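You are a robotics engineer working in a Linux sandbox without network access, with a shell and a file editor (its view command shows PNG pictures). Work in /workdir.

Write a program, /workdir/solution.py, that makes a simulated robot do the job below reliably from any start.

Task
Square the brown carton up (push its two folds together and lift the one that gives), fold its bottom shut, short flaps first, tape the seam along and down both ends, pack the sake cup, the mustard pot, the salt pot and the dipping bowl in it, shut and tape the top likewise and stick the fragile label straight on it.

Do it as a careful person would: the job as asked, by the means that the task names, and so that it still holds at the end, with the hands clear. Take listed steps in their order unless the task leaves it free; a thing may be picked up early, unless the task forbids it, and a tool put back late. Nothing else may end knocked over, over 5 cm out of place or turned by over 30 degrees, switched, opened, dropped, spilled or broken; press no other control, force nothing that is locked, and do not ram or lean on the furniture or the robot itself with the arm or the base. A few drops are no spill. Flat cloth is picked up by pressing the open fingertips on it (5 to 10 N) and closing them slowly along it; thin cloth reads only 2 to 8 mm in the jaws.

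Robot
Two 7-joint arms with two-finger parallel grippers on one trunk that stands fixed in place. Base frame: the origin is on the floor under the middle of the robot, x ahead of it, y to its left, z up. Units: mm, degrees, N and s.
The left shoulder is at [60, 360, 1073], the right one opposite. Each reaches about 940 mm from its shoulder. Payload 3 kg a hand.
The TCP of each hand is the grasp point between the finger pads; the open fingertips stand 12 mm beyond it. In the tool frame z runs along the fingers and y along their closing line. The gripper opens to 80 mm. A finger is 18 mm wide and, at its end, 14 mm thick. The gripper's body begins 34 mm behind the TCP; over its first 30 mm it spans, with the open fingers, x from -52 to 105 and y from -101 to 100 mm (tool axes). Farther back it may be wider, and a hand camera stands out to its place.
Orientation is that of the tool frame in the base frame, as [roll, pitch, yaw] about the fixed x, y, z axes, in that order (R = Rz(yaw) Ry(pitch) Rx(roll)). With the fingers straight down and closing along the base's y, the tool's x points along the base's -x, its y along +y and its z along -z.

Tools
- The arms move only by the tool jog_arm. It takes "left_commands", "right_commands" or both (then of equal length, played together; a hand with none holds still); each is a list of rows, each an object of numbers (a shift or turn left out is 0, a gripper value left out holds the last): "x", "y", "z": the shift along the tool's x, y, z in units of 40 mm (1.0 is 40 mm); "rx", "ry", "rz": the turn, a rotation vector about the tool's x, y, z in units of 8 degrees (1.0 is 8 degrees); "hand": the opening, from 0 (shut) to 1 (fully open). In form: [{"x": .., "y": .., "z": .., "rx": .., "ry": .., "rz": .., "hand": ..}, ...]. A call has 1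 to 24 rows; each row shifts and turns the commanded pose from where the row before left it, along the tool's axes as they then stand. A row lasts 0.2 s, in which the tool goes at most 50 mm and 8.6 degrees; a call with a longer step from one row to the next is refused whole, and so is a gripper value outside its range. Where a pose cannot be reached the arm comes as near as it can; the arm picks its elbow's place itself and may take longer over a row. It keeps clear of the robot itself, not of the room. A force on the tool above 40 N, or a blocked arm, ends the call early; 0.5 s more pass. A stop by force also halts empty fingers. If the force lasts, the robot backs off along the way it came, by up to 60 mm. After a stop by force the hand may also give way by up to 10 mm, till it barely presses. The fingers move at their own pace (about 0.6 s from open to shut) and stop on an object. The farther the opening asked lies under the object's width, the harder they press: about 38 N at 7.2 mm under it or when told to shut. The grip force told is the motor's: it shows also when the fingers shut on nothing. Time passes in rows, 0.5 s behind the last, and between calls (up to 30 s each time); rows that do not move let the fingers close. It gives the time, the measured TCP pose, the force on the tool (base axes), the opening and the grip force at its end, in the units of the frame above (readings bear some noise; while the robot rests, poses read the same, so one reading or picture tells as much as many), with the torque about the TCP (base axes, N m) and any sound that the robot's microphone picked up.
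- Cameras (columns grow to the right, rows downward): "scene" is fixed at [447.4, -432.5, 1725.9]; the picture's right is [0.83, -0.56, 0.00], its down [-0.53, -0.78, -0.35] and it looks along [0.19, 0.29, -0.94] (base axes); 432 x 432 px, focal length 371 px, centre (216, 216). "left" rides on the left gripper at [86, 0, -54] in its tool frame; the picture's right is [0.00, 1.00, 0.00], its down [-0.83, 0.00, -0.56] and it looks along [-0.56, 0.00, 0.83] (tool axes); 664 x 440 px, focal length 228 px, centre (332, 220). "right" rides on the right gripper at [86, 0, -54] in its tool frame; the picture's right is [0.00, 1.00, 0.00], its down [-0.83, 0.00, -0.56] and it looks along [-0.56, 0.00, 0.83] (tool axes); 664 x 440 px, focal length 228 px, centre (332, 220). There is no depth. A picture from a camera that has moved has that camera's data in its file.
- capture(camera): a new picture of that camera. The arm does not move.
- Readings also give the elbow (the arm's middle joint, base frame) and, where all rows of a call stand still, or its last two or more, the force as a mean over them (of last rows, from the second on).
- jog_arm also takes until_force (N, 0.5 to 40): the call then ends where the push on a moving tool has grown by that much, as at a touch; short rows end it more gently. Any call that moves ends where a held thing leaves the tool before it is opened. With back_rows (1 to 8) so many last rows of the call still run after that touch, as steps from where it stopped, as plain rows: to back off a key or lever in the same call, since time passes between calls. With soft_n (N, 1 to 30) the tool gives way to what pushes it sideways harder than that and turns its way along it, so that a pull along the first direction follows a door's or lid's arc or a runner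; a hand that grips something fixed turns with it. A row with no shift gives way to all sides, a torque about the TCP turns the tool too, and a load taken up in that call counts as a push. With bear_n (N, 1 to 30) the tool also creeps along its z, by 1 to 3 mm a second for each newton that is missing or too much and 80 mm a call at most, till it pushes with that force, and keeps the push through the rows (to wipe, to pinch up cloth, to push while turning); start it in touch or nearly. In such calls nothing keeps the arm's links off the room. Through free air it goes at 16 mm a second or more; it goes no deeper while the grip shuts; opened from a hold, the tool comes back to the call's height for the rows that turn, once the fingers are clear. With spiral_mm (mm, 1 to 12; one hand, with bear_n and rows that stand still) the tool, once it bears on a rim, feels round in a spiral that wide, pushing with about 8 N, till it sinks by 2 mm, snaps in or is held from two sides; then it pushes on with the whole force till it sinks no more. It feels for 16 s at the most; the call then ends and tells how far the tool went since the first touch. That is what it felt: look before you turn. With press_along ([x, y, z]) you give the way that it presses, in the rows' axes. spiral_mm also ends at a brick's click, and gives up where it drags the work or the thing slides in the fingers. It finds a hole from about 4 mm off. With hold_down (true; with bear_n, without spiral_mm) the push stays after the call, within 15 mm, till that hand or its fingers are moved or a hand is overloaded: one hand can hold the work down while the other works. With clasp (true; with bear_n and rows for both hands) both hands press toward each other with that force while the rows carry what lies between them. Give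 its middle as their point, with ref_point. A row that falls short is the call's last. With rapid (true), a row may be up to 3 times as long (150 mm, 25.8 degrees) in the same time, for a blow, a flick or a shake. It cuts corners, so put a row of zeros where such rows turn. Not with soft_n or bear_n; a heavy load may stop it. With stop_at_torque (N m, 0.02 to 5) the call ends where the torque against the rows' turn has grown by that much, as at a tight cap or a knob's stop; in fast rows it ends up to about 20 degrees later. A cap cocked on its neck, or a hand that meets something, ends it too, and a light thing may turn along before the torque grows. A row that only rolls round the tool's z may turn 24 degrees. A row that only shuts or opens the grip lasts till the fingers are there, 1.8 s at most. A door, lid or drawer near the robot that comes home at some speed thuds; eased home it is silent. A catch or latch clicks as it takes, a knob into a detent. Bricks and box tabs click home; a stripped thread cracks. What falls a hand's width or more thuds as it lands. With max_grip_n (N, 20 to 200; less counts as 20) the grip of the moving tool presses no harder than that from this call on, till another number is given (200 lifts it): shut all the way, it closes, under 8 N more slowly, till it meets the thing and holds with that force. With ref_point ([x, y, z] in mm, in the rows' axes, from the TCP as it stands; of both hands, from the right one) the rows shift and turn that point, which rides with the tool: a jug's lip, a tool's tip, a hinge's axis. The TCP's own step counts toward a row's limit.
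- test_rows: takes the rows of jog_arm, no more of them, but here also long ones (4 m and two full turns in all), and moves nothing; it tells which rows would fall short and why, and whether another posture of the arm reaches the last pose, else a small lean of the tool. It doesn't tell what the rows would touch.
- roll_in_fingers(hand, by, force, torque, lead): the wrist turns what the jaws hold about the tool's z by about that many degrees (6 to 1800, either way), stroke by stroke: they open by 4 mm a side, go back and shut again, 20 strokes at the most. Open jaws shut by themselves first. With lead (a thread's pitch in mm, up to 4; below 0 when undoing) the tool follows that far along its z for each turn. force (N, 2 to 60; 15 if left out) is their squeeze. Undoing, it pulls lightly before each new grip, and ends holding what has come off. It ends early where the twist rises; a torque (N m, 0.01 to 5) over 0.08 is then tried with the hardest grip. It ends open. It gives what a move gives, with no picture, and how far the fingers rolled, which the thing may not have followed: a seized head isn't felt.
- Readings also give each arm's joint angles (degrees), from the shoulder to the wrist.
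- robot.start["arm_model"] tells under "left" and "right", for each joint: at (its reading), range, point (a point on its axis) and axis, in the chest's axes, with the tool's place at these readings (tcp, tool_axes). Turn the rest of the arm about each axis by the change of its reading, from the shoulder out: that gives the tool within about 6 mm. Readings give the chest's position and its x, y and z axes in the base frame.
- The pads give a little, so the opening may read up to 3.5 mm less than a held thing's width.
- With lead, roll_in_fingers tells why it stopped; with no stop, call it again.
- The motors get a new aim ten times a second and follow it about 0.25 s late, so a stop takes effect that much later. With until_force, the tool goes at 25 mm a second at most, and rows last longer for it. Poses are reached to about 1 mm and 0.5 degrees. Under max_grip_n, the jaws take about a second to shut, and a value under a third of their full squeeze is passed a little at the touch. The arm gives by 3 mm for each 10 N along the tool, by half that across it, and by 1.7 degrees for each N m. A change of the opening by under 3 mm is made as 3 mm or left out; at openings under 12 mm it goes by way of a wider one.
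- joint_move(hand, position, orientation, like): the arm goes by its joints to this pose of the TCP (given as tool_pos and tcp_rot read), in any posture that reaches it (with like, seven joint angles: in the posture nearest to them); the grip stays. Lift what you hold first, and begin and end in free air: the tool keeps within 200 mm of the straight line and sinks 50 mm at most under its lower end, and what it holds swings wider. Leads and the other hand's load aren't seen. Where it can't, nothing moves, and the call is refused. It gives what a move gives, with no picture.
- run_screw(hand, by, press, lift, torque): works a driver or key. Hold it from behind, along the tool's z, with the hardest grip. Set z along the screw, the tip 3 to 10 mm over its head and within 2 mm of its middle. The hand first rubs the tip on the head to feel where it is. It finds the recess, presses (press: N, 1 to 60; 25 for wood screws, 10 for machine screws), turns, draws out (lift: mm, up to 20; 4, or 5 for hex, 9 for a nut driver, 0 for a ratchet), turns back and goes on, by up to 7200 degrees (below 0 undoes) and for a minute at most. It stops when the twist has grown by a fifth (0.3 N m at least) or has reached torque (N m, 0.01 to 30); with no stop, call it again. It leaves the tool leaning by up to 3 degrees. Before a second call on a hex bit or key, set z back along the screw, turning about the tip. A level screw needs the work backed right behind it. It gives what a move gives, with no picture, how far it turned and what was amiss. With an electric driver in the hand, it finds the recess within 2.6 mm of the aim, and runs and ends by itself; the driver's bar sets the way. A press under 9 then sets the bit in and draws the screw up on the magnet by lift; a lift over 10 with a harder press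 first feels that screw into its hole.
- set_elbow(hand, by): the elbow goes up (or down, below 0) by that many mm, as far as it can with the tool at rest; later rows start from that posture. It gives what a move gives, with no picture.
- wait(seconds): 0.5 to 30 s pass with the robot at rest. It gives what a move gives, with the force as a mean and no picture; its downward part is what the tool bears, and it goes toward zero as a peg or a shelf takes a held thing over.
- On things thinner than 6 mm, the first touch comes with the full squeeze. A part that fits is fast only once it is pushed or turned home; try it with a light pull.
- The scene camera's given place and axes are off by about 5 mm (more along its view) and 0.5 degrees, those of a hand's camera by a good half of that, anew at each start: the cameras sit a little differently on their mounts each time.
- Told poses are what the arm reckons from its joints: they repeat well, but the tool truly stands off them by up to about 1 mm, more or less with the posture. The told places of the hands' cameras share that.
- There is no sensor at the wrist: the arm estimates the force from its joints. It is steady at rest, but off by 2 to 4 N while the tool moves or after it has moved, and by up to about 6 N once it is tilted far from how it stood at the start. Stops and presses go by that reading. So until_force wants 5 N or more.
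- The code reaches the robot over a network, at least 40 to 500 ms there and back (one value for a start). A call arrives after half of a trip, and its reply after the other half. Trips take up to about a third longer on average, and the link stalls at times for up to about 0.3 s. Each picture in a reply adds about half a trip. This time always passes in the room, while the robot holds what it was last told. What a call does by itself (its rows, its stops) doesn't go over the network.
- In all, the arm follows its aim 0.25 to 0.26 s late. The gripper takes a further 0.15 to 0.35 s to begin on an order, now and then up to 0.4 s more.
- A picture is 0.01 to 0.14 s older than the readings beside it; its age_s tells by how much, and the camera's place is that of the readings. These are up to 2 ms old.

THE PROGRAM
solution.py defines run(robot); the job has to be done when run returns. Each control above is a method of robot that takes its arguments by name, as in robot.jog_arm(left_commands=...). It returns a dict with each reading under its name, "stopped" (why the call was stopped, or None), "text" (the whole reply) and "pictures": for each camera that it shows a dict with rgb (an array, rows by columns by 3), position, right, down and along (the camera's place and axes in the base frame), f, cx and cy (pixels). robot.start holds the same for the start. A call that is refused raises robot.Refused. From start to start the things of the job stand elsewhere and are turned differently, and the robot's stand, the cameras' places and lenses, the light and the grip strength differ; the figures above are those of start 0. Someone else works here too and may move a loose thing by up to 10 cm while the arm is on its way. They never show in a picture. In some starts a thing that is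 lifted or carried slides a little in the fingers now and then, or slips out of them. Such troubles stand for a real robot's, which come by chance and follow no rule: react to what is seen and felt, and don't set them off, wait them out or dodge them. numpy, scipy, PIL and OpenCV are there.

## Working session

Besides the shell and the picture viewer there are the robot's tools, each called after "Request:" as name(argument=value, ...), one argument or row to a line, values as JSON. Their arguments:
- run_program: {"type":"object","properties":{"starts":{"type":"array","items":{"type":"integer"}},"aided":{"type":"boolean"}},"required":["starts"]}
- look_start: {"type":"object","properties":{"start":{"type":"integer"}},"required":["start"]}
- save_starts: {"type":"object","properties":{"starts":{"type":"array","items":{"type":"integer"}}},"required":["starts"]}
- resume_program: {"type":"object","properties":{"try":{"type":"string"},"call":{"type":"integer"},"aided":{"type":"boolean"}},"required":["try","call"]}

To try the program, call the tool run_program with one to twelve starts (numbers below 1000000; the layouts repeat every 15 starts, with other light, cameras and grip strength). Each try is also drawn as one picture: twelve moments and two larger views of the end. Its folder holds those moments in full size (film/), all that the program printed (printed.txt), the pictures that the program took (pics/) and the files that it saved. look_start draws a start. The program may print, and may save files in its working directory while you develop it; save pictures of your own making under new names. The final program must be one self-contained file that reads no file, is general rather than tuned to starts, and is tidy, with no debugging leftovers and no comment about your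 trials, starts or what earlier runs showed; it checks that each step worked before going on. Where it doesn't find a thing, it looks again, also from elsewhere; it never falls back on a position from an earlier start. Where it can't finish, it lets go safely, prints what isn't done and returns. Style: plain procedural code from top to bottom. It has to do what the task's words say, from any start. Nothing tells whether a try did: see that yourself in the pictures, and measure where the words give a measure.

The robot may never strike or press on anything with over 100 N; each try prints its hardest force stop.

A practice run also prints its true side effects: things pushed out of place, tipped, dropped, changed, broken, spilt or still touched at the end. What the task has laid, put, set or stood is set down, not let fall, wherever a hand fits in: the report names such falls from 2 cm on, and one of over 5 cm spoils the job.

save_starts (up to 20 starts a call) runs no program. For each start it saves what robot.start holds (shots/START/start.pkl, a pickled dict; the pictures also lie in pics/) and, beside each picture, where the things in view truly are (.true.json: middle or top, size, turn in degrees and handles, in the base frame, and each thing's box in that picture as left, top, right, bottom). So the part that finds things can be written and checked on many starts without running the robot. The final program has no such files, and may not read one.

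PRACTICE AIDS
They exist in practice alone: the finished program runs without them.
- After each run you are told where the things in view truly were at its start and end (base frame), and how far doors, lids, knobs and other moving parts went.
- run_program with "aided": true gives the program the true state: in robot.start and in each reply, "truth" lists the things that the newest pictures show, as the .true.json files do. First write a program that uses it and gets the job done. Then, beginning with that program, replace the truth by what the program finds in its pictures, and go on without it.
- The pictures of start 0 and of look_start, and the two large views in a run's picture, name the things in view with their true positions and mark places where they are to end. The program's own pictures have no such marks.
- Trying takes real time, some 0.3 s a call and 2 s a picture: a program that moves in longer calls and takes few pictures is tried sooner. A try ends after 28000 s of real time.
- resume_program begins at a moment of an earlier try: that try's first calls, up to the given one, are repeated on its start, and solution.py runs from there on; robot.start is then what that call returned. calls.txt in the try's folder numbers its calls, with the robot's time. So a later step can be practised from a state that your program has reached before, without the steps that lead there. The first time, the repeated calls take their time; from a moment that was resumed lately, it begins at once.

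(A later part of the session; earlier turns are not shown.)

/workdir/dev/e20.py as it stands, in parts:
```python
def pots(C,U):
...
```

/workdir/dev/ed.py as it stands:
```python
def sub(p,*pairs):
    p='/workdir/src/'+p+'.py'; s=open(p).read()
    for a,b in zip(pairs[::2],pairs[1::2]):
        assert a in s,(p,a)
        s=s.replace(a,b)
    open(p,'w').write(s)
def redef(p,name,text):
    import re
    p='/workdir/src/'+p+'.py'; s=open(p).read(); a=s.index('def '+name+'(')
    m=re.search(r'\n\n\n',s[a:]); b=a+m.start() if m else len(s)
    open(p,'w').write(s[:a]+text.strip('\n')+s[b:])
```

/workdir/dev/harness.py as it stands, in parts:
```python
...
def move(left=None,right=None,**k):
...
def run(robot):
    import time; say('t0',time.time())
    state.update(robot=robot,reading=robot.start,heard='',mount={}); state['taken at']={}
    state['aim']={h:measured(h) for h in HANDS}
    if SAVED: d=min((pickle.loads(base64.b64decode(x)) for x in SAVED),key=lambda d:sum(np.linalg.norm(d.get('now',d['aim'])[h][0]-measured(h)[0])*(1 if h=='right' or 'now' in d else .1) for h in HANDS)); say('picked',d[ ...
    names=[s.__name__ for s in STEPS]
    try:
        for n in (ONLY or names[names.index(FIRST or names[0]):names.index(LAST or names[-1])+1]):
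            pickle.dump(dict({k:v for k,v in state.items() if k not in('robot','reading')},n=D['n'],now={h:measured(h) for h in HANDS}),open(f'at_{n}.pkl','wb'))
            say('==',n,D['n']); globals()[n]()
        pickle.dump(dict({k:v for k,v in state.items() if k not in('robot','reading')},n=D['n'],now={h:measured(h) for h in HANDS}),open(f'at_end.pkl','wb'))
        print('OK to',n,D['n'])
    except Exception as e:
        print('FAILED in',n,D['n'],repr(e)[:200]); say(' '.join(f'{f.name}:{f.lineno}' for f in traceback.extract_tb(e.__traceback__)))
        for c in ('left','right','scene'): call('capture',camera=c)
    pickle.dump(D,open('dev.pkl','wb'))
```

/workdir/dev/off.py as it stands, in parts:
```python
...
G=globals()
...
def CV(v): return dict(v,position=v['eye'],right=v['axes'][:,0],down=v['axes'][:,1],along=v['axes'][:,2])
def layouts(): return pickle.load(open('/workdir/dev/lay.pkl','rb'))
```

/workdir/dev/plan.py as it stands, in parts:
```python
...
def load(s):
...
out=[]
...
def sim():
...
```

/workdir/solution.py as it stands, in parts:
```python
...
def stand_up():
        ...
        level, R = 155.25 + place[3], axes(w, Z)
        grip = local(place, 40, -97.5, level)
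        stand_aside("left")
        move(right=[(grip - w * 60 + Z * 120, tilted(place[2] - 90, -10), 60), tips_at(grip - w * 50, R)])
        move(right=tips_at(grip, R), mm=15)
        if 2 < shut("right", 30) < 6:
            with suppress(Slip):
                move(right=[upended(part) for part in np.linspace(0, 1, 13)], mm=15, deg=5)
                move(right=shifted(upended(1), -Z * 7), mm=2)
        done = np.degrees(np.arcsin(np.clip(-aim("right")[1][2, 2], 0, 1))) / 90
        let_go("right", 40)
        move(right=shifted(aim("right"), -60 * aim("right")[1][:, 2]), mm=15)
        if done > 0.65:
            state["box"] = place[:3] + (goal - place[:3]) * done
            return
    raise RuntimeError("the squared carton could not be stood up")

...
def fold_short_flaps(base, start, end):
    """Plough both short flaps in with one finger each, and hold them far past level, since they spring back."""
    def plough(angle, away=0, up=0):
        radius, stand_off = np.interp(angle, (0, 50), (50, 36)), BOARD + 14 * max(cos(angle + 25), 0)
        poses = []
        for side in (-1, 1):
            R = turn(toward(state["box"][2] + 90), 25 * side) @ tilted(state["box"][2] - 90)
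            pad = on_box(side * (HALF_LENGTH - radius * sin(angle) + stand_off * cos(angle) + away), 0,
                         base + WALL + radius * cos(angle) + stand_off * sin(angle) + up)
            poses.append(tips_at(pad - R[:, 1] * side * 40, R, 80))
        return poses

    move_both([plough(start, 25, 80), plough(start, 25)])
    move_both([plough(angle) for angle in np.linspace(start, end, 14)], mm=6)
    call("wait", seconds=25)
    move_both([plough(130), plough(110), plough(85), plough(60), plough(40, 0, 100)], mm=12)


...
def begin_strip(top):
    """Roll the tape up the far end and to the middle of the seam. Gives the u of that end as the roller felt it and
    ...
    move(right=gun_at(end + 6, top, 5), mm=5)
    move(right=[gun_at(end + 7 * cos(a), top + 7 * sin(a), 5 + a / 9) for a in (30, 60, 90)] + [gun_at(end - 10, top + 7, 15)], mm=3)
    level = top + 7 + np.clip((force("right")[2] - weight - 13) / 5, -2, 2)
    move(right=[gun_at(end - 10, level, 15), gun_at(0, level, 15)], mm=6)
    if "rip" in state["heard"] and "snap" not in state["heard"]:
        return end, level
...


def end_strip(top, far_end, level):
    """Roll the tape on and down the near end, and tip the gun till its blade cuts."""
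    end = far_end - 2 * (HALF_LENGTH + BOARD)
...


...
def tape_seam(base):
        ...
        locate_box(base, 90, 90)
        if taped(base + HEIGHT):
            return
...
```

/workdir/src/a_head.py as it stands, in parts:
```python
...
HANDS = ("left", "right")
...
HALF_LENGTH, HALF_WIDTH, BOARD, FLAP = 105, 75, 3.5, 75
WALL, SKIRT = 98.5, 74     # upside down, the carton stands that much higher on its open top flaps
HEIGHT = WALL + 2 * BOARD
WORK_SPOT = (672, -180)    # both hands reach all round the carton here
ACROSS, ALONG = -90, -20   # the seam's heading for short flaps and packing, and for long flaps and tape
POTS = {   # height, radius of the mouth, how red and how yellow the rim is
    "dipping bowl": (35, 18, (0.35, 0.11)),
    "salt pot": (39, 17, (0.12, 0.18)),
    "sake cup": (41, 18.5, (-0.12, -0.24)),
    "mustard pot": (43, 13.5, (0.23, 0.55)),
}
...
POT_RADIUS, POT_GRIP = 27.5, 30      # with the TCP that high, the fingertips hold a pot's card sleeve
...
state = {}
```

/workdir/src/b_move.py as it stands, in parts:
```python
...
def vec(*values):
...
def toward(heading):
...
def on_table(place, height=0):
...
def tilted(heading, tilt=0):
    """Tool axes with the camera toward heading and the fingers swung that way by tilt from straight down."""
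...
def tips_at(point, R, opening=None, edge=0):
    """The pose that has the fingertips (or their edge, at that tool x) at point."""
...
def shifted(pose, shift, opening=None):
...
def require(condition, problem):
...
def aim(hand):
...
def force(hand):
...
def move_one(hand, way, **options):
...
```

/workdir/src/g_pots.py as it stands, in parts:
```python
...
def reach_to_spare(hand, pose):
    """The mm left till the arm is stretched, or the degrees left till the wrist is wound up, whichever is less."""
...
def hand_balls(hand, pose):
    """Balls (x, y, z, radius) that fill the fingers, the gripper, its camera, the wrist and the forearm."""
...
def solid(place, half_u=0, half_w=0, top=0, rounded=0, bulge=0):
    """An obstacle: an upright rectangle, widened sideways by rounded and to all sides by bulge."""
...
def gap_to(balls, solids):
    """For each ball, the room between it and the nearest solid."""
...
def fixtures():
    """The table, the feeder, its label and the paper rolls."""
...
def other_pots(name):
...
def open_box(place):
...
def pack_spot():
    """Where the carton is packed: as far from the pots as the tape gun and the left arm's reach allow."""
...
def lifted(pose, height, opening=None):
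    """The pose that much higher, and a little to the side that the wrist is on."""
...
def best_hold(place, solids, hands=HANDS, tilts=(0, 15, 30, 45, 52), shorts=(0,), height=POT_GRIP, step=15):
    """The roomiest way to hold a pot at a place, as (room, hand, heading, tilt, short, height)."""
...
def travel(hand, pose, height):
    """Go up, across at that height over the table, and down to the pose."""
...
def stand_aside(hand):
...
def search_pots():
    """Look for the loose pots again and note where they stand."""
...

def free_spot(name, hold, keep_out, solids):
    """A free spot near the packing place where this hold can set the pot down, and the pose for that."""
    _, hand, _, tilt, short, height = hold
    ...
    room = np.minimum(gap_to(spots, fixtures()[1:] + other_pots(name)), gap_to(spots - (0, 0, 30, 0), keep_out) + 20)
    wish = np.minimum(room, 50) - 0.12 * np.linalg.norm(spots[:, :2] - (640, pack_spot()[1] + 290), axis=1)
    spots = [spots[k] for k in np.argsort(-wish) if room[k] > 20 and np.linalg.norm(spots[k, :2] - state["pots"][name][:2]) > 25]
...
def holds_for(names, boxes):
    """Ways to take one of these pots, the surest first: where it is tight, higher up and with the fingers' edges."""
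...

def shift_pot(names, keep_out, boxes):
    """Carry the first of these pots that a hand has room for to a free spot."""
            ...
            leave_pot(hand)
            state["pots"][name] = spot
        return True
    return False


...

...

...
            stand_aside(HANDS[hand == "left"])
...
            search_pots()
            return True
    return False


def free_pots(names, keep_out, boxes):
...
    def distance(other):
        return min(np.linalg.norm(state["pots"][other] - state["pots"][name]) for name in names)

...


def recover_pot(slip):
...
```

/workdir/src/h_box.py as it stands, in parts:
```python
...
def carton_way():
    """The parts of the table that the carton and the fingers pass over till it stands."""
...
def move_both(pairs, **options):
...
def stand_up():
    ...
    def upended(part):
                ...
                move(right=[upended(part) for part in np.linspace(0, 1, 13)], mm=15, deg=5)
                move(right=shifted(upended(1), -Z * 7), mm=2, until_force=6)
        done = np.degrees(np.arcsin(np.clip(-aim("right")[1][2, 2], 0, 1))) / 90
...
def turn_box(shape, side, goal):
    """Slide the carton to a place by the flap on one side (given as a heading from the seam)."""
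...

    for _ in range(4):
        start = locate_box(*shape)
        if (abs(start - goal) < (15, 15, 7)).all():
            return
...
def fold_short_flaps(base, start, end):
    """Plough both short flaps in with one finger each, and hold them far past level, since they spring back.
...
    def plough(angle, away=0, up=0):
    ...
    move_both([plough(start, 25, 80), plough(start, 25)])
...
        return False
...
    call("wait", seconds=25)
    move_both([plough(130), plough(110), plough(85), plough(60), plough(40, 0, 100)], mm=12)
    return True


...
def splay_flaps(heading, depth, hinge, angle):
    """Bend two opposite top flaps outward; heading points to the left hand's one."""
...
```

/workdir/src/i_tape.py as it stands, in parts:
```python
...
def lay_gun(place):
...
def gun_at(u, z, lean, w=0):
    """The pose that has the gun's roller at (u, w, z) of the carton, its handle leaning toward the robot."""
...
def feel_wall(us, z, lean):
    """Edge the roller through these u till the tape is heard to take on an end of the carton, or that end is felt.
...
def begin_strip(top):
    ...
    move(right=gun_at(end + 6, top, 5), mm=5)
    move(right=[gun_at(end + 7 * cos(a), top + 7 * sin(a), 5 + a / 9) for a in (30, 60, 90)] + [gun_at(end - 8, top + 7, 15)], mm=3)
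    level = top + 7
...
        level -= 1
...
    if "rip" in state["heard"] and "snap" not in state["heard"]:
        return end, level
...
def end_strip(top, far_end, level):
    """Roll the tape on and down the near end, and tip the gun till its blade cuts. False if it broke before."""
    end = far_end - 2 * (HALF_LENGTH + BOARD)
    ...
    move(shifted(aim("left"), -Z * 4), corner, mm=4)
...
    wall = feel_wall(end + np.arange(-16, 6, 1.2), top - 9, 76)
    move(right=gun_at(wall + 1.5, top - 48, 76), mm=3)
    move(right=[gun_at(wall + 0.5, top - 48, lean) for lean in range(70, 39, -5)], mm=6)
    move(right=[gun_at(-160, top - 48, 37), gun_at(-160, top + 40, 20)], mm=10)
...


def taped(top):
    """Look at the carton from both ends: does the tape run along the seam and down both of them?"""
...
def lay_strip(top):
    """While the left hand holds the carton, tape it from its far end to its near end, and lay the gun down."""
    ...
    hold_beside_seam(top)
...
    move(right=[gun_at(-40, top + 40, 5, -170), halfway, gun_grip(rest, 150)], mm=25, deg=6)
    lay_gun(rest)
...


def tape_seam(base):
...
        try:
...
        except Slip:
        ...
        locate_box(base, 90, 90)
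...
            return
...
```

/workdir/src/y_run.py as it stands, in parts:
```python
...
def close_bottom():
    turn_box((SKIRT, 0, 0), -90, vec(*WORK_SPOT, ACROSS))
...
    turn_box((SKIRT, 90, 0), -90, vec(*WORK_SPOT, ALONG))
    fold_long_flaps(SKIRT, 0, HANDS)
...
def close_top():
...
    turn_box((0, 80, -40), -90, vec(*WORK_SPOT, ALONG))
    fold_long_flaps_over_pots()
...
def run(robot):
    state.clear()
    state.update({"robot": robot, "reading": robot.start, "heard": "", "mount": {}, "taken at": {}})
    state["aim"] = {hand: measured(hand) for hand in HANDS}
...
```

```bash
cd /workdir; cat > /tmp/e.py <<'EOF'
import sys; sys.path.insert(0,'/workdir/dev')
from ed import *
sub('i_tape','''[gun_at(end - 10, top + 7, 15)], mm=3)
    level = top + 7 + np.clip((force("right")[2] - weight - 13) / 5, -2, 2)
    move(right=[gun_at(end - 10, level, 15), gun_at(0, level, 15)], mm=6)
''','''[gun_at(end - 8, top + 7, 15)], mm=3)
    level = top + 7
    while force("right")[2] - weight < 11 and level > top - 2:
        level -= 1
        move(right=gun_at(end - 8, level, 15), mm=3)
    move(right=gun_at(0, level, 15), mm=6)
''','''till its blade cuts."""''','''till its blade cuts. False if it broke before."""''',
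'''    wall = feel_wall(end''','''    whole = "snap" not in state["heard"]
    wall = feel_wall(end''',
'''gun_at(-160, top + 40, 20)], mm=10)
''','''gun_at(-160, top + 40, 20)], mm=10)
    return whole
''','    end_strip(top, *begun)','    whole = end_strip(top, *begun)','''    lay_gun(rest)
''','''    lay_gun(rest)
    return whole
''','''    for _ in range(4):
        try:
            lay_strip(base + HEIGHT)''','''    for attempt in range(6):
        try:
            whole = lay_strip(base + HEIGHT)''','if taped(base + HEIGHT):','if (whole or attempt > 1) and taped(base + HEIGHT):')
sub('h_box','shifted(upended(1), -Z * 7), mm=2)','shifted(upended(1), -Z * 7), mm=2, until_force=6)',
'''since they spring back."""''','''since they spring back.
    False if they jam."""''',
'''    move_both([plough(angle) for angle in np.linspace(start, end, 14)], mm=6)
''','''    if move_both([plough(angle) for angle in np.linspace(start, 36, 5)], mm=5, until_force=14):
        move_both([plough(start, 25), plough(start, 25, 80)], mm=12)
        return False
    move_both([plough(angle) for angle in np.linspace(48, end, 10)], mm=6)
''','''plough(40, 0, 100)], mm=12)
''','''plough(40, 0, 100)], mm=12)
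    return True
''')
sub('y_run','''    fold_short_flaps(SKIRT, 0, 155)
''','''    if not fold_short_flaps(SKIRT, 0, 155):   # a long flap that leans in stands in their way
        turn_box((SKIRT, 0, 0), -90, vec(*WORK_SPOT, ALONG))
        splay_flaps(state["box"][2] + 90, HALF_WIDTH, SKIRT + WALL + BOARD, 27)
        turn_box((SKIRT, 0, -6), -90, vec(*WORK_SPOT, ACROSS))
        require(fold_short_flaps(SKIRT, 0, 155), "the bottom's short flaps jam")
''','''    fold_short_flaps(0, -30, 135)
''','''    require(fold_short_flaps(0, -30, 135), "the top's short flaps jam")
''')
redef('g_pots','free_pots','''
def hook_pot(name, keep_out, boxes):
    """Put one fingertip into a pot that no hold has room for, and slide it to where there is more."""
    def way_is_free(shift):
        balls = vec(*[(*on_table(place + shift * part, 20), POT_RADIUS - 2) for part in (0.25, 0.5, 0.75, 1)])
        return (place + shift)[0] > 620 and gap_to(balls, solids[1:] + (boxes or keep_out[:1])).min() > 0

    def room(hook):
        hand, poses = hook[0], [shifted(hook[1], shift * part) for part in (0, 0.5, 1)]
        return min(min(12, reach_to_spare(hand, pose), *gap_to(hand_balls(hand, pose), solids)) for pose in poses)

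    place, solids = state["pots"][name], fixtures() + other_pots(name) + boxes
    mouth = on_table(place, POTS[name][0] - 8)
    hooks = [(hand, tips_at(mouth + toward(heading + side) * 47, tilted(heading, tilt), 80))
             for tilt, hand, heading, side in itertools.product((0, 15, -15, 30, -25), HANDS, range(0, 360, 15), (90, -90))]
    shifts = filter(way_is_free, [toward(way) * far for far in (45, 90) for way in range(0, 360, 20)])
    for shift in sorted(shifts, key=lambda shift: -best_hold(place + shift, solids, tilts=(0, 30, 45), step=30)[0])[:4]:
        hand, pose = hook = max(hooks, key=room)
        if room(hook) > 0:
            stand_aside(HANDS[hand == "left"])
            travel(hand, lifted(pose, 60), 240)
            move_one(hand, lifted(pose, 14), mm=8)
            move_one(hand, pose, mm=2, until_force=6)
            move_one(hand, shifted(aim(hand), shift), mm=4, until_force=15)
            move_one(hand, lifted(aim(hand), 60), mm=8)
            search_pots()
            return True
    return False


def free_pots(names, keep_out, boxes):
    """Shift one of these pots. Failing that, slide one out of its corner, or shift a neighbour that hems it in."""
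    def distance(other):
        return min(np.linalg.norm(state["pots"][other] - state["pots"][name]) for name in names)

    cornered = (name for name in names if best_hold(state["pots"][name], fixtures() + boxes, shorts=(0, 8))[0] < 3)
    neighbours = [other for other in sorted(state["pots"], key=distance) if other not in names]
    require(shift_pot(names, keep_out, boxes) or any(hook_pot(name, keep_out, boxes) for name in cornered)
            or any(shift_pot([other], keep_out, boxes) for other in neighbours), f"no hand can get at the {names[0]}")
''')
EOF
python3 /tmp/e.py; echo " hook_pot" >> dev/watch; sed -i 's/begin_strip:\[679\] |end_strip:\[378\]/begin_strip:(6|7|12) |end_strip:[389] /' dev/tp; cat dev/plan.py
```

```text
from off import *
import time,types
TT=pickle.load(open('truth.pkl','rb')); ROLL=[289,289,386,438,488,387,337,240,288,337,288,288,488,438,288]
state['robot']=types.SimpleNamespace(start=pickle.load(open('/workdir/shots/0/start.pkl','rb')))
def load(s):
    T=TT[s]; c=T['brown carton']; g=T.get('red tape gun',dict(centre=[736,-672],yaw=9)); l=T['fragile label']
    state.update(box=vec(*c['centre'][:2],c['yaw'])+toward(c['yaw'])*75,gun=vec(*g['centre'][:2],g['yaw']),label=vec(*l['centre'][:2],l['yaw']+90),rolls=(ROLL[s],ROLL[s]-1090),pots={n:vec(*T[n]['centre'][:2],0) for n in POTS})
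out=[]
def pick(name,hold): out.append(f"{name[:3]}({state['pots'][name][0]:.0f},{state['pots'][name][1]:.0f}){hold[1][0].upper()}{hold[2]}/{hold[3]}{'^' if hold[5]>30 else ''}{'s' if hold[4] else ''}:{hold[0]:.0f}"); return True
G.update(pick_pot=pick,travel=lambda *a,**k:0,move_one=lambda *a,**k:0,let_go=lambda *a:0,aim=lambda h:(Z,tilted(180),0),width=lambda h:50)
def sim():
    out.clear()
    try:
        clear_pots(carton_way()); out.append('|'); state['box']=pack_spot()
        for n in ('dipping bowl','mustard pot','salt pot','sake cup'): require(any(fetch_pot(n) for _ in range(8)),'loop'); del state['pots'][n]; out[-1]+='*'
        return True
    except RuntimeError as e: out.append('!!! '+str(e))
if __name__=='__main__':
    for s in range(15):
        load(s); t=time.time(); d=np.linalg.norm(within_reach(state['box'])-state['box']); sim(); print(s,f'drag{d:.0f}',*out,f'{time.time()-t:.0f}s')
```

```bash
cd /workdir/dev; nproc; cat > mover.py <<'EOF'
from plan import *
import multiprocessing as mp
cur={}
def mv(hand,pose,**k):
    if k.get('until_force')==15: state['pots'][cur['n']]=state['pots'][cur['n']]+pose[0]-Z; out.append(f"HOOK{hand[0]}{cur['n'][:3]}>({state['pots'][cur['n']][0]:.0f},{state['pots'][cur['n']][1]:.0f})")
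_h=G['hook_pot']
def hk(n,*a): cur['n']=n; return _h(n,*a)
G.update(move_one=mv,hook_pot=hk,search_pots=lambda:0,stand_aside=lambda h:0)
def one(k):
    s=k%15; rng=np.random.default_rng(k); load(s)
    while True:
        n=list(POTS)[rng.integers(4)]; d=toward(rng.uniform(0,360))*rng.uniform(50,100); p=state['pots'][n]
        if k==4: n='dipping bowl'; p=state['pots'][n]; d=vec(53,-2,0); break
        if (p+d)[0]>570 and gap_to(vec(*[(*on_table(p+d*t,10),27) for t in (.25,.5,.75,1)]),fixtures()[1:]+other_pots(n)+[solid(state['box'],181,127)]).min()>2 and (p+d)[1]<ROLL[s]-80: break
    state['pots'][n]=p+d; ok=sim(); return k,ok,f"{n[:3]}>({(p+d)[0]:.0f},{(p+d)[1]:.0f}) lab{state['label'].round()} roll{ROLL[s]}",list(out)
if __name__=='__main__':
    ks=list(map(int,sys.argv[1:])) or range(120)
    with mp.Pool() as P: R=P.map(one,ks,1)
    print(sum(r[1] for r in R),len(R),'hooks',sum(any('HOOK' in o for o in r[3]) for r in R))
    for k,ok,t,o in R:
        if not ok or any('HOOK' in x for x in o): print(k,ok,t,' '.join(o[:7])[:170],len(o),o[-1][:40] if not ok else '')
EOF
export OMP_NUM_THREADS=1 OPENBLAS_NUM_THREADS=1; time timeout 570 python3 mover.py
```

```text
2Traceback (most recent call last):
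  File "/workdir/dev/mover.py", line 19, in <module>
    print(sum(r[1] for r in R),len(R),'hooks',sum(any('HOOK' in o for o in r[3]) for r in R))
          ~~~^^^^^^^^^^^^^^^^^
TypeError: unsupported operand type(s) for +: 'int' and 'NoneType'

real	5m6.812s
user	9m13.383s
sys	0m0.211s
```

```bash
cd /workdir/dev; sed -i 's/ok=sim()/ok=bool(sim())/' mover.py; export OMP_NUM_THREADS=1 OPENBLAS_NUM_THREADS=1; timeout 570 python3 mover.py
```

```text
111 120 hooks 0
4 False dip>(851,397) lab[860. 280.   0.] roll488 sal(793,163)L75/30:25 mus(771,281)L0/30:13 sal(667,300)L180/0:24 mus(727,228)L180/0:24 mus(703,240)L180/0:24 mus(727,252)L180/0:22 mus(703,240)L180/0:24 15 !!! the pots could not be moved out of t
16 False dip>(975,-12) lab[903. 106. -15.] roll289 sal(687,32)R180/0:24 mus(776,181)L45/52s:4 sal(703,72)L180/0:24 sal(715,96)R345/15:24 sal(703,72)L180/0:24 sal(715,96)R345/15:24 sal(703,72)L180/0:24 15 !!! the pots could not be moved out of t
17 False sak>(907,101) lab[887. 215. -18.] roll386 dip(766,90)R360/30:25 sal(733,301)L75/45s:8 sal(768,132)L180/0:24 sal(756,156)L180/0:24 sal(768,132)L180/0:24 sal(756,156)L180/0:24 sal(768,132)L180/0:24 15 !!! the pots could not be moved out of t
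20 False mus>(655,180) lab[894. 219. -16.] roll387 sal(779,75)R360/30:25 sak(624,100)R210/0:24 | dip(614,308)L90/52:7 dip(758,240)L45/30:24 dip(832,60)L15/30:19 dip(748,228)L45/15:24 12 !!! loop
21 False mus>(956,9) lab[897. 153. -17.] roll337 sal(788,3)R360/15:24 dip(788,239)L275/-14^:2 dip(772,60)L180/0:22 sak(798,165)L15/30s:19 sak(772,60)L180/0:24 sak(748,144)L180/0:24 sak(772,60)L180/0:24 15 !!! the pots could not be moved out of t
31 False sak>(671,94) lab[903. 106. -15.] roll289 sal(687,32)R270/0:24 mus(776,181)L265/-6^:6 sal(736,48)L135/0:23 sal(760,60)R390/15:18 sal(736,48)L135/0:23 sal(760,60)R390/15:18 sal(736,48)L135/0:23 15 !!! the pots could not be moved out of t
47 False sak>(944,95) lab[887. 215. -18.] roll386 dip(766,90)R360/30:25 sal(733,301)L75/45s:8 sal(768,132)L180/0:24 sal(756,156)L180/0:24 sal(768,132)L180/0:24 sal(756,156)L180/0:24 sal(768,132)L180/0:24 15 !!! the pots could not be moved out of t
66 False mus>(944,9) lab[897. 153. -17.] roll337 sal(788,3)R360/15:24 dip(788,239)L275/-14^:2 dip(772,60)L180/0:22 sak(798,165)L15/30s:19 sak(772,60)L180/0:24 sak(748,144)L180/0:24 sak(772,60)L180/0:24 15 !!! the pots could not be moved out of t
118 False sal>(953,67) lab[862. 282.   9.] roll438 mus(718,243)L180/0:24 mus(757,144)L180/0:24 mus(745,168)L180/0:24 mus(757,144)L180/0:24 mus(745,168)L180/0:24 mus(757,144)L180/0:24 mus(745,168)L180/0:24 15 !!! the pots could not be moved out of t
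```

```bash
cd /workdir/dev; head -8 off.py | cut -c1-160; ./build; export OMP_NUM_THREADS=1 OPENBLAS_NUM_THREADS=1; sed -i 's/o\[:7\])\[:170\]/o[:11])[:260]/' mover.py; timeout 570 python3 mover.py 4 16 17 20 21 31 47 66 118
```

```text
import sys,glob,json,pickle,re,os
from PIL import Image
G=globals()
for f in sorted(glob.glob('/workdir/src/[a-y]_*.py')): exec(compile(open(f).read(),f,'exec'),G)
state.update(table=740,mount={})
np.set_printoptions(precision=2,suppress=True,linewidth=170)
def loadpic(p):
    d=json.load(open(p[:-4]+'.json')); d['rgb']=np.array(Image.open(p).convert('RGB')); return d
built 1543
0 9 hooks 0
4 False dip>(851,397) lab[860. 280.   0.] roll488 sal(793,163)L75/30:25 mus(771,281)L0/30:13 sal(667,300)L180/0:24 mus(727,228)L180/0:24 mus(703,240)L180/0:24 mus(727,252)L180/0:22 mus(703,240)L180/0:24 mus(727,252)L180/0:22 mus(703,240)L180/0:24 mus(727,252)L180/0:22 mus(703,240)L180/0:24 15 !!! the pots could not be moved out of t
16 False dip>(975,-12) lab[903. 106. -15.] roll289 sal(687,32)R180/0:24 mus(776,181)L45/52s:4 sal(703,72)L180/0:24 sal(715,96)R345/15:24 sal(703,72)L180/0:24 sal(715,96)R345/15:24 sal(703,72)L180/0:24 sal(715,96)R345/15:24 sal(703,72)L180/0:24 sal(715,96)R345/15:24 sal(703,72)L180/0:24 15 !!! the pots could not be moved out of t
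17 False sak>(907,101) lab[887. 215. -18.] roll386 dip(766,90)R360/30:25 sal(733,301)L75/45s:8 sal(768,132)L180/0:24 sal(756,156)L180/0:24 sal(768,132)L180/0:24 sal(756,156)L180/0:24 sal(768,132)L180/0:24 sal(756,156)L180/0:24 sal(768,132)L180/0:24 sal(756,156)L180/0:24 sal(768,132)L180/0:24 15 !!! the pots could not be moved out of t
20 False mus>(655,180) lab[894. 219. -16.] roll387 sal(779,75)R360/30:25 sak(624,100)R210/0:24 | dip(614,308)L90/52:7 dip(758,240)L45/30:24 dip(832,60)L15/30:19 dip(748,228)L45/15:24 dip(832,60)L15/30:19 dip(748,228)L45/15:24 dip(832,60)L15/30:19 dip(748,228)L45/15:24 12 !!! loop
21 False mus>(956,9) lab[897. 153. -17.] roll337 sal(788,3)R360/15:24 dip(788,239)L275/-14^:2 dip(772,60)L180/0:22 sak(798,165)L15/30s:19 sak(772,60)L180/0:24 sak(748,144)L180/0:24 sak(772,60)L180/0:24 sak(748,144)L180/0:24 sak(772,60)L180/0:24 sak(748,144)L180/0:24 sak(772,60)L180/0:24 15 !!! the pots could not be moved out of t
31 False sak>(671,94) lab[903. 106. -15.] roll289 sal(687,32)R270/0:24 mus(776,181)L265/-6^:6 sal(736,48)L135/0:23 sal(760,60)R390/15:18 sal(736,48)L135/0:23 sal(760,60)R390/15:18 sal(736,48)L135/0:23 sal(760,60)R390/15:18 sal(736,48)L135/0:23 sal(760,60)R390/15:18 sal(736,48)L135/0:23 15 !!! the pots could not be moved out of t
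47 False sak>(944,95) lab[887. 215. -18.] roll386 dip(766,90)R360/30:25 sal(733,301)L75/45s:8 sal(768,132)L180/0:24 sal(756,156)L180/0:24 sal(768,132)L180/0:24 sal(756,156)L180/0:24 sal(768,132)L180/0:24 sal(756,156)L180/0:24 sal(768,132)L180/0:24 sal(756,156)L180/0:24 sal(768,132)L180/0:24 15 !!! the pots could not be moved out of t
66 False mus>(944,9) lab[897. 153. -17.] roll337 sal(788,3)R360/15:24 dip(788,239)L275/-14^:2 dip(772,60)L180/0:22 sak(798,165)L15/30s:19 sak(772,60)L180/0:24 sak(748,144)L180/0:24 sak(772,60)L180/0:24 sak(748,144)L180/0:24 sak(772,60)L180/0:24 sak(748,144)L180/0:24 sak(772,60)L180/0:24 15 !!! the pots could not be moved out of t
118 False sal>(953,67) lab[862. 282.   9.] roll438 mus(718,243)L180/0:24 mus(757,144)L180/0:24 mus(745,168)L180/0:24 mus(757,144)L180/0:24 mus(745,168)L180/0:24 mus(757,144)L180/0:24 mus(745,168)L180/0:24 mus(757,144)L180/0:24 mus(745,168)L180/0:24 mus(757,144)L180/0:24 mus(745,168)L180/0:24 15 !!! the pots could not be moved out of t
```

```bash
cd /workdir/dev; cat > t.py <<'EOF'
from plan import *
for s,name,p in ((4,'dipping bowl',(851,397)),(2,'sake cup',(907,101)),(1,'dipping bowl',(888,-37))):
    load(s); place=state['pots'][name]=vec(*p,0); solids=fixtures()+other_pots(name)
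    mouth = on_table(place, POTS[name][0] - 8)
    print(best_hold(place,fixtures(),shorts=(0,8)),best_hold(place,fixtures()+open_box(pack_spot())))
    hooks = [((tilt,hand,heading,side), tips_at(mouth + toward(heading + side) * 47, tilted(heading, tilt), 80)) for tilt, hand, heading, side in itertools.product((0, 15, -15, 30, -25), HANDS, range(0, 360, 15), (90, -90))]
    print(sorted([(round(min(reach_to_spare(k[1],p),*gap_to(hand_balls(k[1],p),solids))),k) for k,p in hooks])[-3:])
    print([(w,f,round(gap_to(vec(*[(*on_table(place + toward(w)*f * part, 20), POT_RADIUS - 2) for part in (0.25, 0.5, 0.75, 1)]),solids[1:]+carton_way()[:1]).min())) for w in (140,160,180,200) for f in (45,90)])
    for n,h,so in holds_for([name],[]): print(h,free_spot(n,h,carton_way(),so)[0]); break
EOF
python3 t.py
```

```text
(np.float64(-12.38768405241754), 'left', 90, 30, 0, 30) (np.float64(-12.38768405241754), 'left', 90, 30, 0, 30)
[(-9, (30, 'left', 75, 90)), (-6, (0, 'left', 285, -90)), (-6, (15, 'left', 135, 90))]
[(140, 45, -22), (140, 90, -51), (160, 45, -9), (160, 90, -24), (180, 45, 6), (180, 90, 6), (200, 45, 10), (200, 90, 14)]
(np.float64(-21.0), 'left', 0, 45, 0, 30) (np.float64(-21.0), 'left', 0, 45, 0, 30)
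[(-4, (30, 'left', 345, -90)), (-3, (-25, 'left', 135, 90)), (-3, (-25, 'left', 150, 90))]
[(140, 45, 0), (140, 90, -17), (160, 45, 15), (160, 90, 14), (180, 45, 20), (180, 90, -1), (200, 45, 24), (200, 90, 7)]
(np.float64(9.795146163555842), 'right', 375, 45, 8, 30) (np.float64(-42.439678586332604), 'right', 360, 52, 0, 30)
[(2, (30, 'right', 330, -90)), (8, (30, 'right', 0, -90)), (9, (30, 'right', 345, -90))]
[(140, 45, 7), (140, 90, 3), (160, 45, 0), (160, 90, -6), (180, 45, -3), (180, 90, -6), (200, 45, -3), (200, 90, -6)]
(np.float64(9.795146163555842), 'right', 375, 45, 8, 30) [655. 144.   0.]
```

```bash
cd /workdir/dev; cat > /tmp/e.py <<'EOF'
import sys; sys.path.insert(0,'/workdir/dev')
from ed import *
sub('g_pots','POTS[name][0] - 8)','POTS[name][0] - 6)','itertools.product((0, 15, -15, 30, -25), HANDS, range(0, 360, 15), (90, -90))','itertools.product((0, -8, 15, -16, 32, -28), HANDS, range(0, 360, 10), (90, -90))',
'if room(hook) > 0:','if room(hook) > -4:','step=30)[0])[:4]','step=30)[0])[:3]',
'''def free_spot(name, hold, keep_out, solids):
    """A free spot near the packing place where''','''def free_spot(name, hold, keep_out, solids, near):
    """A free spot near that place where''','spots[:, :2] - (640, pack_spot()[1] + 290)','spots[:, :2] - near',
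'def shift_pot(names, keep_out, boxes):','def shift_pot(names, keep_out, boxes, near):','free_spot(name, hold, keep_out, solids)\n','free_spot(name, hold, keep_out, solids, near)\n',
'''            state["pots"][name] = spot
''','''            state["pots"][name] = spot
            state["shifted"].append(name)
''')
redef('g_pots','free_pots','''
def free_pots(names, keep_out, boxes):
    """Shift one of these pots toward the packing place. Failing that, slide one out of its corner, or shift
    another pot away, the least handled and nearest first."""
    def rank(other):
        distance = min(np.linalg.norm(state["pots"][other] - state["pots"][name]) for name in names)
        return other in names, state["shifted"].count(other), distance

    fresh = [name for name in names if state["shifted"][-2:] != [name, name]]
    cornered = (name for name in names if best_hold(state["pots"][name], fixtures() + boxes, shorts=(0, 8))[0] < 3)
    require(shift_pot(fresh, keep_out, boxes, (640, pack_spot()[1] + 290))
            or any(hook_pot(name, keep_out, boxes) for name in cornered)
            or any(shift_pot([other], keep_out, boxes, (600, state["rolls"][0])) for other in sorted(state["pots"], key=rank)),
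            f"no hand can get at the {names[0]}")
''')
sub('y_run','"taken at": {}}','"taken at": {}, "shifted": []}')
EOF
python3 /tmp/e.py; sed -i "s/state\['taken at'\]={}/state['taken at']={}; state['shifted']=[]/" harness.py; sed -i 's/    out.clear()/    out.clear(); state["shifted"]=[]/' plan.py; sed -i 's/o\[:11\])\[:260\]/o[:8])[:190]/' mover.py; export OMP_NUM_THREADS=1 OPENBLAS_NUM_THREADS=1; timeout 570 python3 mover.py 4 17 20 31 47 66
```

```text
4 6 hooks 2
4 True dip>(851,397) lab[860. 280.   0.] roll488 sal(793,163)L75/30:25 HOOKldip>(809,382) dip(809,382)L250/-6^:-1 | dip(691,216)R390/30:9* mus(771,281)L0/30:13 mus(643,120)R315/30:25* sal(667,300)L180/0:24 10 
17 True sak>(907,101) lab[887. 215. -18.] roll386 dip(766,90)R360/30:25 sal(733,301)L75/45s:8 mus(576,194)R180/0:24 sal(768,132)L180/0:24 HOOKlsak>(817,101) | dip(660,120)R360/30:25* mus(576,240)R120/30:7* 11 
47 False sak>(944,95) lab[887. 215. -18.] roll386 dip(766,90)R360/30:25 sal(733,301)L75/45s:8 mus(576,194)R180/0:24 sal(768,132)L180/0:24 dip(660,120)R180/0:24 mus(576,240)L240/0:24 sal(684,240)L105/30:25 dip(624,144)R180/0:24 15 !!! the pots could not be moved out of t
66 False mus>(944,9) lab[897. 153. -17.] roll337 sal(788,3)R360/15:24 dip(788,239)L275/-14^:2 sak(798,165)L15/30s:19 dip(772,60)L180/0:24 sal(664,72)R180/0:24 sak(640,192)L240/0:23 dip(748,168)L150/15:23 sal(640,84)R180/0:24 15 !!! the pots could not be moved out of t
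```

```bash
cd /workdir; wc -l src/*; time python3 dev/plan.py 2>&1 | tail -20
```

```text
   41 src/a_head.py
  172 src/b_move.py
   78 src/c_camera.py
   71 src/d_fit.py
  106 src/e_find.py
   52 src/f_survey.py
  284 src/g_pots.py
  252 src/h_box.py
  196 src/i_tape.py
   66 src/j_pack.py
   80 src/k_label.py
   66 src/y_run.py
 1464 total
Traceback (most recent call last):
  File "/workdir/dev/plan.py", line 3, in <module>
    TT=pickle.load(open('truth.pkl','rb')); ROLL=[289,289,386,438,488,387,337,240,288,337,288,288,488,438,288]
                   ~~~~^^^^^^^^^^^^^^^^^^
FileNotFoundError: [Errno 2] No such file or directory: 'truth.pkl'
real	0m0.552s
user	0m0.607s
sys	0m0.071s
```

```bash
cd /workdir; cat src/a_head.py src/b_move.py src/c_camera.py
```

```text
"""Square up a flat carton, tape its bottom, pack four pots, tape its top and label it.

Units are mm, degrees and N, in the robot's base frame. A pose is (TCP position, tool axes as columns,
opening or None). The carton's own axes are u (along the seam), w (across it) and z (up from the table).
"""
import itertools
from contextlib import suppress

import cv2
import numpy as np
from scipy.optimize import least_squares
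from scipy.spatial.transform import Rotation

X, Y, Z = np.eye(3)
HANDS = ("left", "right")
LOWEST_HEADING = {"left": -60, "right": 55}   # each wrist turns through one circle from here
ARM = 717        # from the shoulder to the wrist, at the most
FREE_PACE = 35   # mm a row, in free air only

HALF_LENGTH, HALF_WIDTH, BOARD, FLAP = 105, 75, 3.5, 75
WALL, SKIRT = 98.5, 74     # upside down, the carton stands that much higher on its open top flaps
HEIGHT = WALL + 2 * BOARD
WORK_SPOT = (672, -180)    # both hands reach all round the carton here
ACROSS, ALONG = -90, -20   # the seam's heading for short flaps and packing, and for long flaps and tape

POTS = {   # height, radius of the mouth, how red and how yellow the rim is
    "dipping bowl": (35, 18, (0.35, 0.11)),
    "salt pot": (39, 17, (0.12, 0.18)),
    "sake cup": (41, 18.5, (-0.12, -0.24)),
    "mustard pot": (43, 13.5, (0.23, 0.55)),
}
HIGHEST_GRIP = {"dipping bowl": 40, "salt pot": 36, "sake cup": 42, "mustard pot": 48}
POT_RADIUS, POT_GRIP = 27.5, 30      # with the TCP that high, the fingertips hold a pot's card sleeve
FEEDER, LABEL_ASIDE = 75, 36        # the label's height on its feeder, and its place beside the seam
ROLL_RADIUS, ROLL_HEIGHT, ROLLS_APART = 59, 75, 1090   # the paper rolls at both ends of the bench
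GUN_GRIP, GUN_TILT = -37, -17   # the head-heavy tape gun can't sag from here: its handle lies against the hand
ANY, CARD, DARK, WHITE, RED = (0, 0, 0), (3, 8, 4), (-3, 0, 0), (2, -3, -3), (0, 4, -2)   # contrasts, see outline

state = {}


# ---------------------------------------------------------------- geometry

def vec(*values):
    return np.array(values, float)


def unit(v):
    return v / np.linalg.norm(v)


def cos(angle):
    return np.cos(np.radians(angle))


def sin(angle):
    return np.sin(np.radians(angle))


def turn(axis, angle):
    return Rotation.from_rotvec(unit(axis) * np.radians(angle)).as_matrix()


def toward(heading):
    return vec(cos(heading), sin(heading), 0)


def heading_of(v):
    return np.degrees(np.arctan2(v[1], v[0]))


def on_table(place, height=0):
    return vec(place[0], place[1], state["table"] + height)


def local(place, u, w, z):
    """The point (u, w, z) of a thing that stands at place = (x, y, heading)."""
    return on_table(place, z) + toward(place[2]) * u + toward(place[2] + 90) * w


def axes(z, y):
    """Tool axes with the fingers along z and closing along y."""
    x = unit(np.cross(y, z))
    return np.column_stack([x, np.cross(unit(z), x), unit(z)])


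def tilted(heading, tilt=0):
    """Tool axes with the camera toward heading and the fingers swung that way by tilt from straight down."""
    return axes(toward(heading) * sin(tilt) - Z * cos(tilt), toward(heading - 90))


def tips_at(point, R, opening=None, edge=0):
    """The pose that has the fingertips (or their edge, at that tool x) at point."""
    return point - R @ vec(edge, 0, 12), R, opening


def eye_at(point, R):
    return point - R @ vec(86, 0, -54), R, 80


def shifted(pose, shift, opening=None):
    return pose[0] + shift, pose[1], pose[2] if opening is None else opening


# ---------------------------------------------------------------- motion

class Slip(RuntimeError):
    """What the named hand held has left its fingers."""


def call(name, **arguments):
    reply = getattr(state["robot"], name)(**arguments)
    if "left_tool_pos" in reply:
        state["reading"] = reply
    state["heard"] += " ".join(line for line in reply["text"].splitlines() if "heard" in line)
    return reply


def require(condition, problem):
    if not condition:
        raise RuntimeError(problem)


def measured(hand):
    reading = state["reading"]
    R = Rotation.from_euler("xyz", reading[hand + "_tcp_rot"], degrees=True).as_matrix()
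    return vec(*reading[hand + "_tool_pos"]), R, None


def aim(hand):
    return state["aim"][hand]


def width(hand):
    return state["reading"][hand + "_width"]


def force(hand):
    return vec(*state["reading"][hand + "_force"])


def swing_and_heading(hand, R):
    """Split tool axes into a swing from straight down (a rotation vector) and the camera's heading."""
    across = np.cross(-Z, R[:, 2])
    swing = across * np.arccos(np.clip(-R[2, 2], -1, 1)) / max(np.linalg.norm(across), 1e-9)
    heading = heading_of(Rotation.from_rotvec(-swing).apply(R[:, 0]))
    return swing, (heading - LOWEST_HEADING[hand]) % 360 + LOWEST_HEADING[hand]


def between(hand, a, b, part):
    """The pose that part of the way from a to b, turning the way round that the wrist allows."""
    (swing_a, heading_a), (swing_b, heading_b) = swing_and_heading(hand, a[1]), swing_and_heading(hand, b[1])
    swing = Rotation.from_rotvec(swing_a + (swing_b - swing_a) * part).as_matrix()
    return a[0] + (b[0] - a[0]) * part, swing @ tilted(heading_a + (heading_b - heading_a) * part), b[2]


def rows_needed(hand, a, b, mm, deg):
    way = [between(hand, a, b, part)[1] for part in np.linspace(0, 1, 7)]
    angle = 6 * max(np.degrees(Rotation.from_matrix(p.T @ q).magnitude()) for p, q in zip(way, way[1:]))
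    return max(1, int(np.ceil(max(np.linalg.norm(b[0] - a[0]) / mm, angle / deg))))


def row(a, b):
    step = [*a[1].T @ (b[0] - a[0]) / 40, *Rotation.from_matrix(a[1].T @ b[1]).as_rotvec(degrees=True) / 8]
    command = dict(zip(("x", "y", "z", "rx", "ry", "rz"), map(float, step)))
    if b[2] is not None:
        command["hand"] = float(np.clip(b[2] / 80, 0, 1))
    return command


def move(left=None, right=None, mm=FREE_PACE, deg=7.5, **options):
    """Take one or both hands through their poses in step, at mm and deg a row. True if a touch ended it.

    Rows are relative, so the robot's aim is reckoned along; readings taken in free air put the reckoning right."""
    goals = {hand: way if isinstance(way, list) else [way]
             for hand, way in zip(HANDS, (left, right)) if way is not None}
    path = {hand: [aim(hand)] for hand in goals}
    for index in range(max(map(len, goals.values()))):
        legs = {hand: (path[hand][-1], way[min(index, len(way) - 1)]) for hand, way in goals.items()}
        count = max(rows_needed(hand, *leg, mm, deg) for hand, leg in legs.items())
        for hand, leg in legs.items():
            path[hand] += [between(hand, *leg, (k + 1) / count) for k in range(count)]
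    for first in range(0, max(map(len, path.values())) - 1, 24):
        piece = {hand: way[first:first + 25] for hand, way in path.items()}
        commands = {hand + "_commands": [row(a, b) for a, b in zip(way, way[1:])] for hand, way in piece.items()}
        reply = call("jog_arm", **commands, **options)
        if reply["stopped"] or "out of reach" in reply["text"]:
            state["aim"].update({hand: measured(hand) for hand in piece})
            if "left the tool" in str(reply["stopped"]):
                raise Slip(next(hand for hand in piece if hand + " hand" in reply["stopped"]))
            touched = "until_force" in options and any(words in str(reply["stopped"]) for words in ("as was asked", "its limit"))
            require(touched, reply["stopped"] or "a pose is out of reach")
            return True
        state["aim"].update({hand: (*way[-1][:2], None) for hand, way in piece.items()})
    if mm == FREE_PACE:
        state["aim"].update({hand: measured(hand) for hand in goals})
    return False


def move_one(hand, way, **options):
    return move(**{hand: way}, **options)


def shut(hand, newtons):
    """Shut the fingers and tell how thick the thing between them is."""
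    move_one(hand, shifted(aim(hand), 0, 0), mm=1, max_grip_n=newtons)
    return width(hand)


def let_go(hand, opening):
    move_one(hand, shifted(aim(hand), 0, opening), mm=1)


# ---------------------------------------------------------------- cameras

def seated(picture, mount):
    """A camera's place and axes (right, down, along as columns), corrected by how it sits on its mount."""
    R = np.column_stack([picture["right"], picture["down"], picture["along"]])
    return picture["position"] + R @ mount[:3], R @ Rotation.from_rotvec(mount[3:], degrees=True).as_matrix()


def project(view, points):
    seen = (points - view["eye"]) @ view["axes"]
    depth = np.maximum(seen[..., 2:], 1e-3)
    return seen[..., :2] / depth * view["f"] + (view["cx"] - 0.5, view["cy"] - 0.5)


def sight_lines(view, pixels):
    """Unit vectors through pixels, in the camera's own axes."""
    lines = np.column_stack([(pixels - (view["cx"] - 0.5, view["cy"] - 0.5)) / view["f"], np.ones(len(pixels))])
    return lines / np.linalg.norm(lines, axis=1, keepdims=True)


def hide(view, corners):
    """Mark what lies behind a convex body as not seen."""
    outline = cv2.convexHull(np.clip(project(view, corners), -5000, 5000).astype(np.int32))
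    cv2.fillConvexPoly(view["clear"], outline, 0)


def make_view(hand, picture):
    view = dict(picture, hand=hand, clear=np.ones(picture["rgb"].shape[:2], np.uint8))
    view["eye"], view["axes"] = seated(picture, state["mount"].get(hand, np.zeros(6)))
    (tcp, R, _), gap, spare = measured(hand), width(hand) / 2, 2 if hand in state["mount"] else 9
    for side in (-1, 1):
        finger = [(x * (half + spare), side * (gap + y), z) for x in (-1, 1)
                  for half, thick, z in ((9, 15, 12 + spare), (12, 30, -40)) for y in (-spare, thick + spare)]
        hide(view, tcp + vec(*finger) @ R.T)
    hide(view, tcp + vec(*itertools.product((-30, 20), (-104, 104), (-34 + spare, -60))) @ R.T)
    return view


def look(hand):
    return make_view(hand, call("capture", camera=hand)["pictures"][hand])


def calibrate(views):
    """Find how both hand cameras sit on their mounts from features that several pictures share."""
    sift, pairs = cv2.SIFT_create(1500, contrastThreshold=0.008), []
    features = [sift.detectAndCompute(cv2.cvtColor(view["rgb"], cv2.COLOR_RGB2GRAY), view["clear"]) for view in views]
    for i, j in itertools.combinations(range(len(views)), 2):
        matches = [best for best, second in cv2.BFMatcher().knnMatch(features[i][1], features[j][1], k=2)
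                   if best.distance < 0.8 * second.distance]
        if matches:
            pairs.append((i, sight_lines(views[i], vec(*[features[i][0][m.queryIdx].pt for m in matches]) - 0.25),
                          j, sight_lines(views[j], vec(*[features[j][0][m.trainIdx].pt for m in matches]) - 0.25)))

    def crossings(mounts):
        """For each match, by how many pixels the sight lines miss each other, and at what height."""
        cameras = [seated(view, mounts.reshape(2, 6)[HANDS.index(view["hand"])]) for view in views]
        misses, heights = [], []
        for i, a, j, b in pairs:
            a, b, base = a @ cameras[i][1].T, b @ cameras[j][1].T, cameras[j][0] - cameras[i][0]
            normal = np.cross(a, b)
            size = np.linalg.norm(normal, axis=1) + 1e-9
            far_a, far_b = ((np.cross(base, line) * normal).sum(1) / size ** 2 for line in (b, a))
            misses.append(normal @ base / size / np.clip(np.hypot(far_a, far_b), 300, 2000) * views[i]["f"])
            heights.append(cameras[i][0][2] + far_a * a[:, 2])
        return np.concatenate(misses), np.concatenate(heights)

    mounts, spread = np.zeros(12), np.tile([3, 3, 5, 0.3, 0.3, 0.3], 2)
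    for slack in (4, 1.2, 0.4):
        good = abs(crossings(mounts)[0]) < 4 * slack
        mounts = least_squares(lambda m: np.r_[crossings(m)[0][good], 0.3 * m / spread], mounts,
                               loss="cauchy", f_scale=slack, x_scale=spread).x
    require(good.sum() > 150, "the hand cameras' pictures share too little to calibrate them")
    state["mount"] = dict(zip(HANDS, mounts.reshape(2, 6)))
    for view in views:
        view["eye"], view["axes"] = seated(view, state["mount"][view["hand"]])
    return crossings(mounts)[1][good]
```

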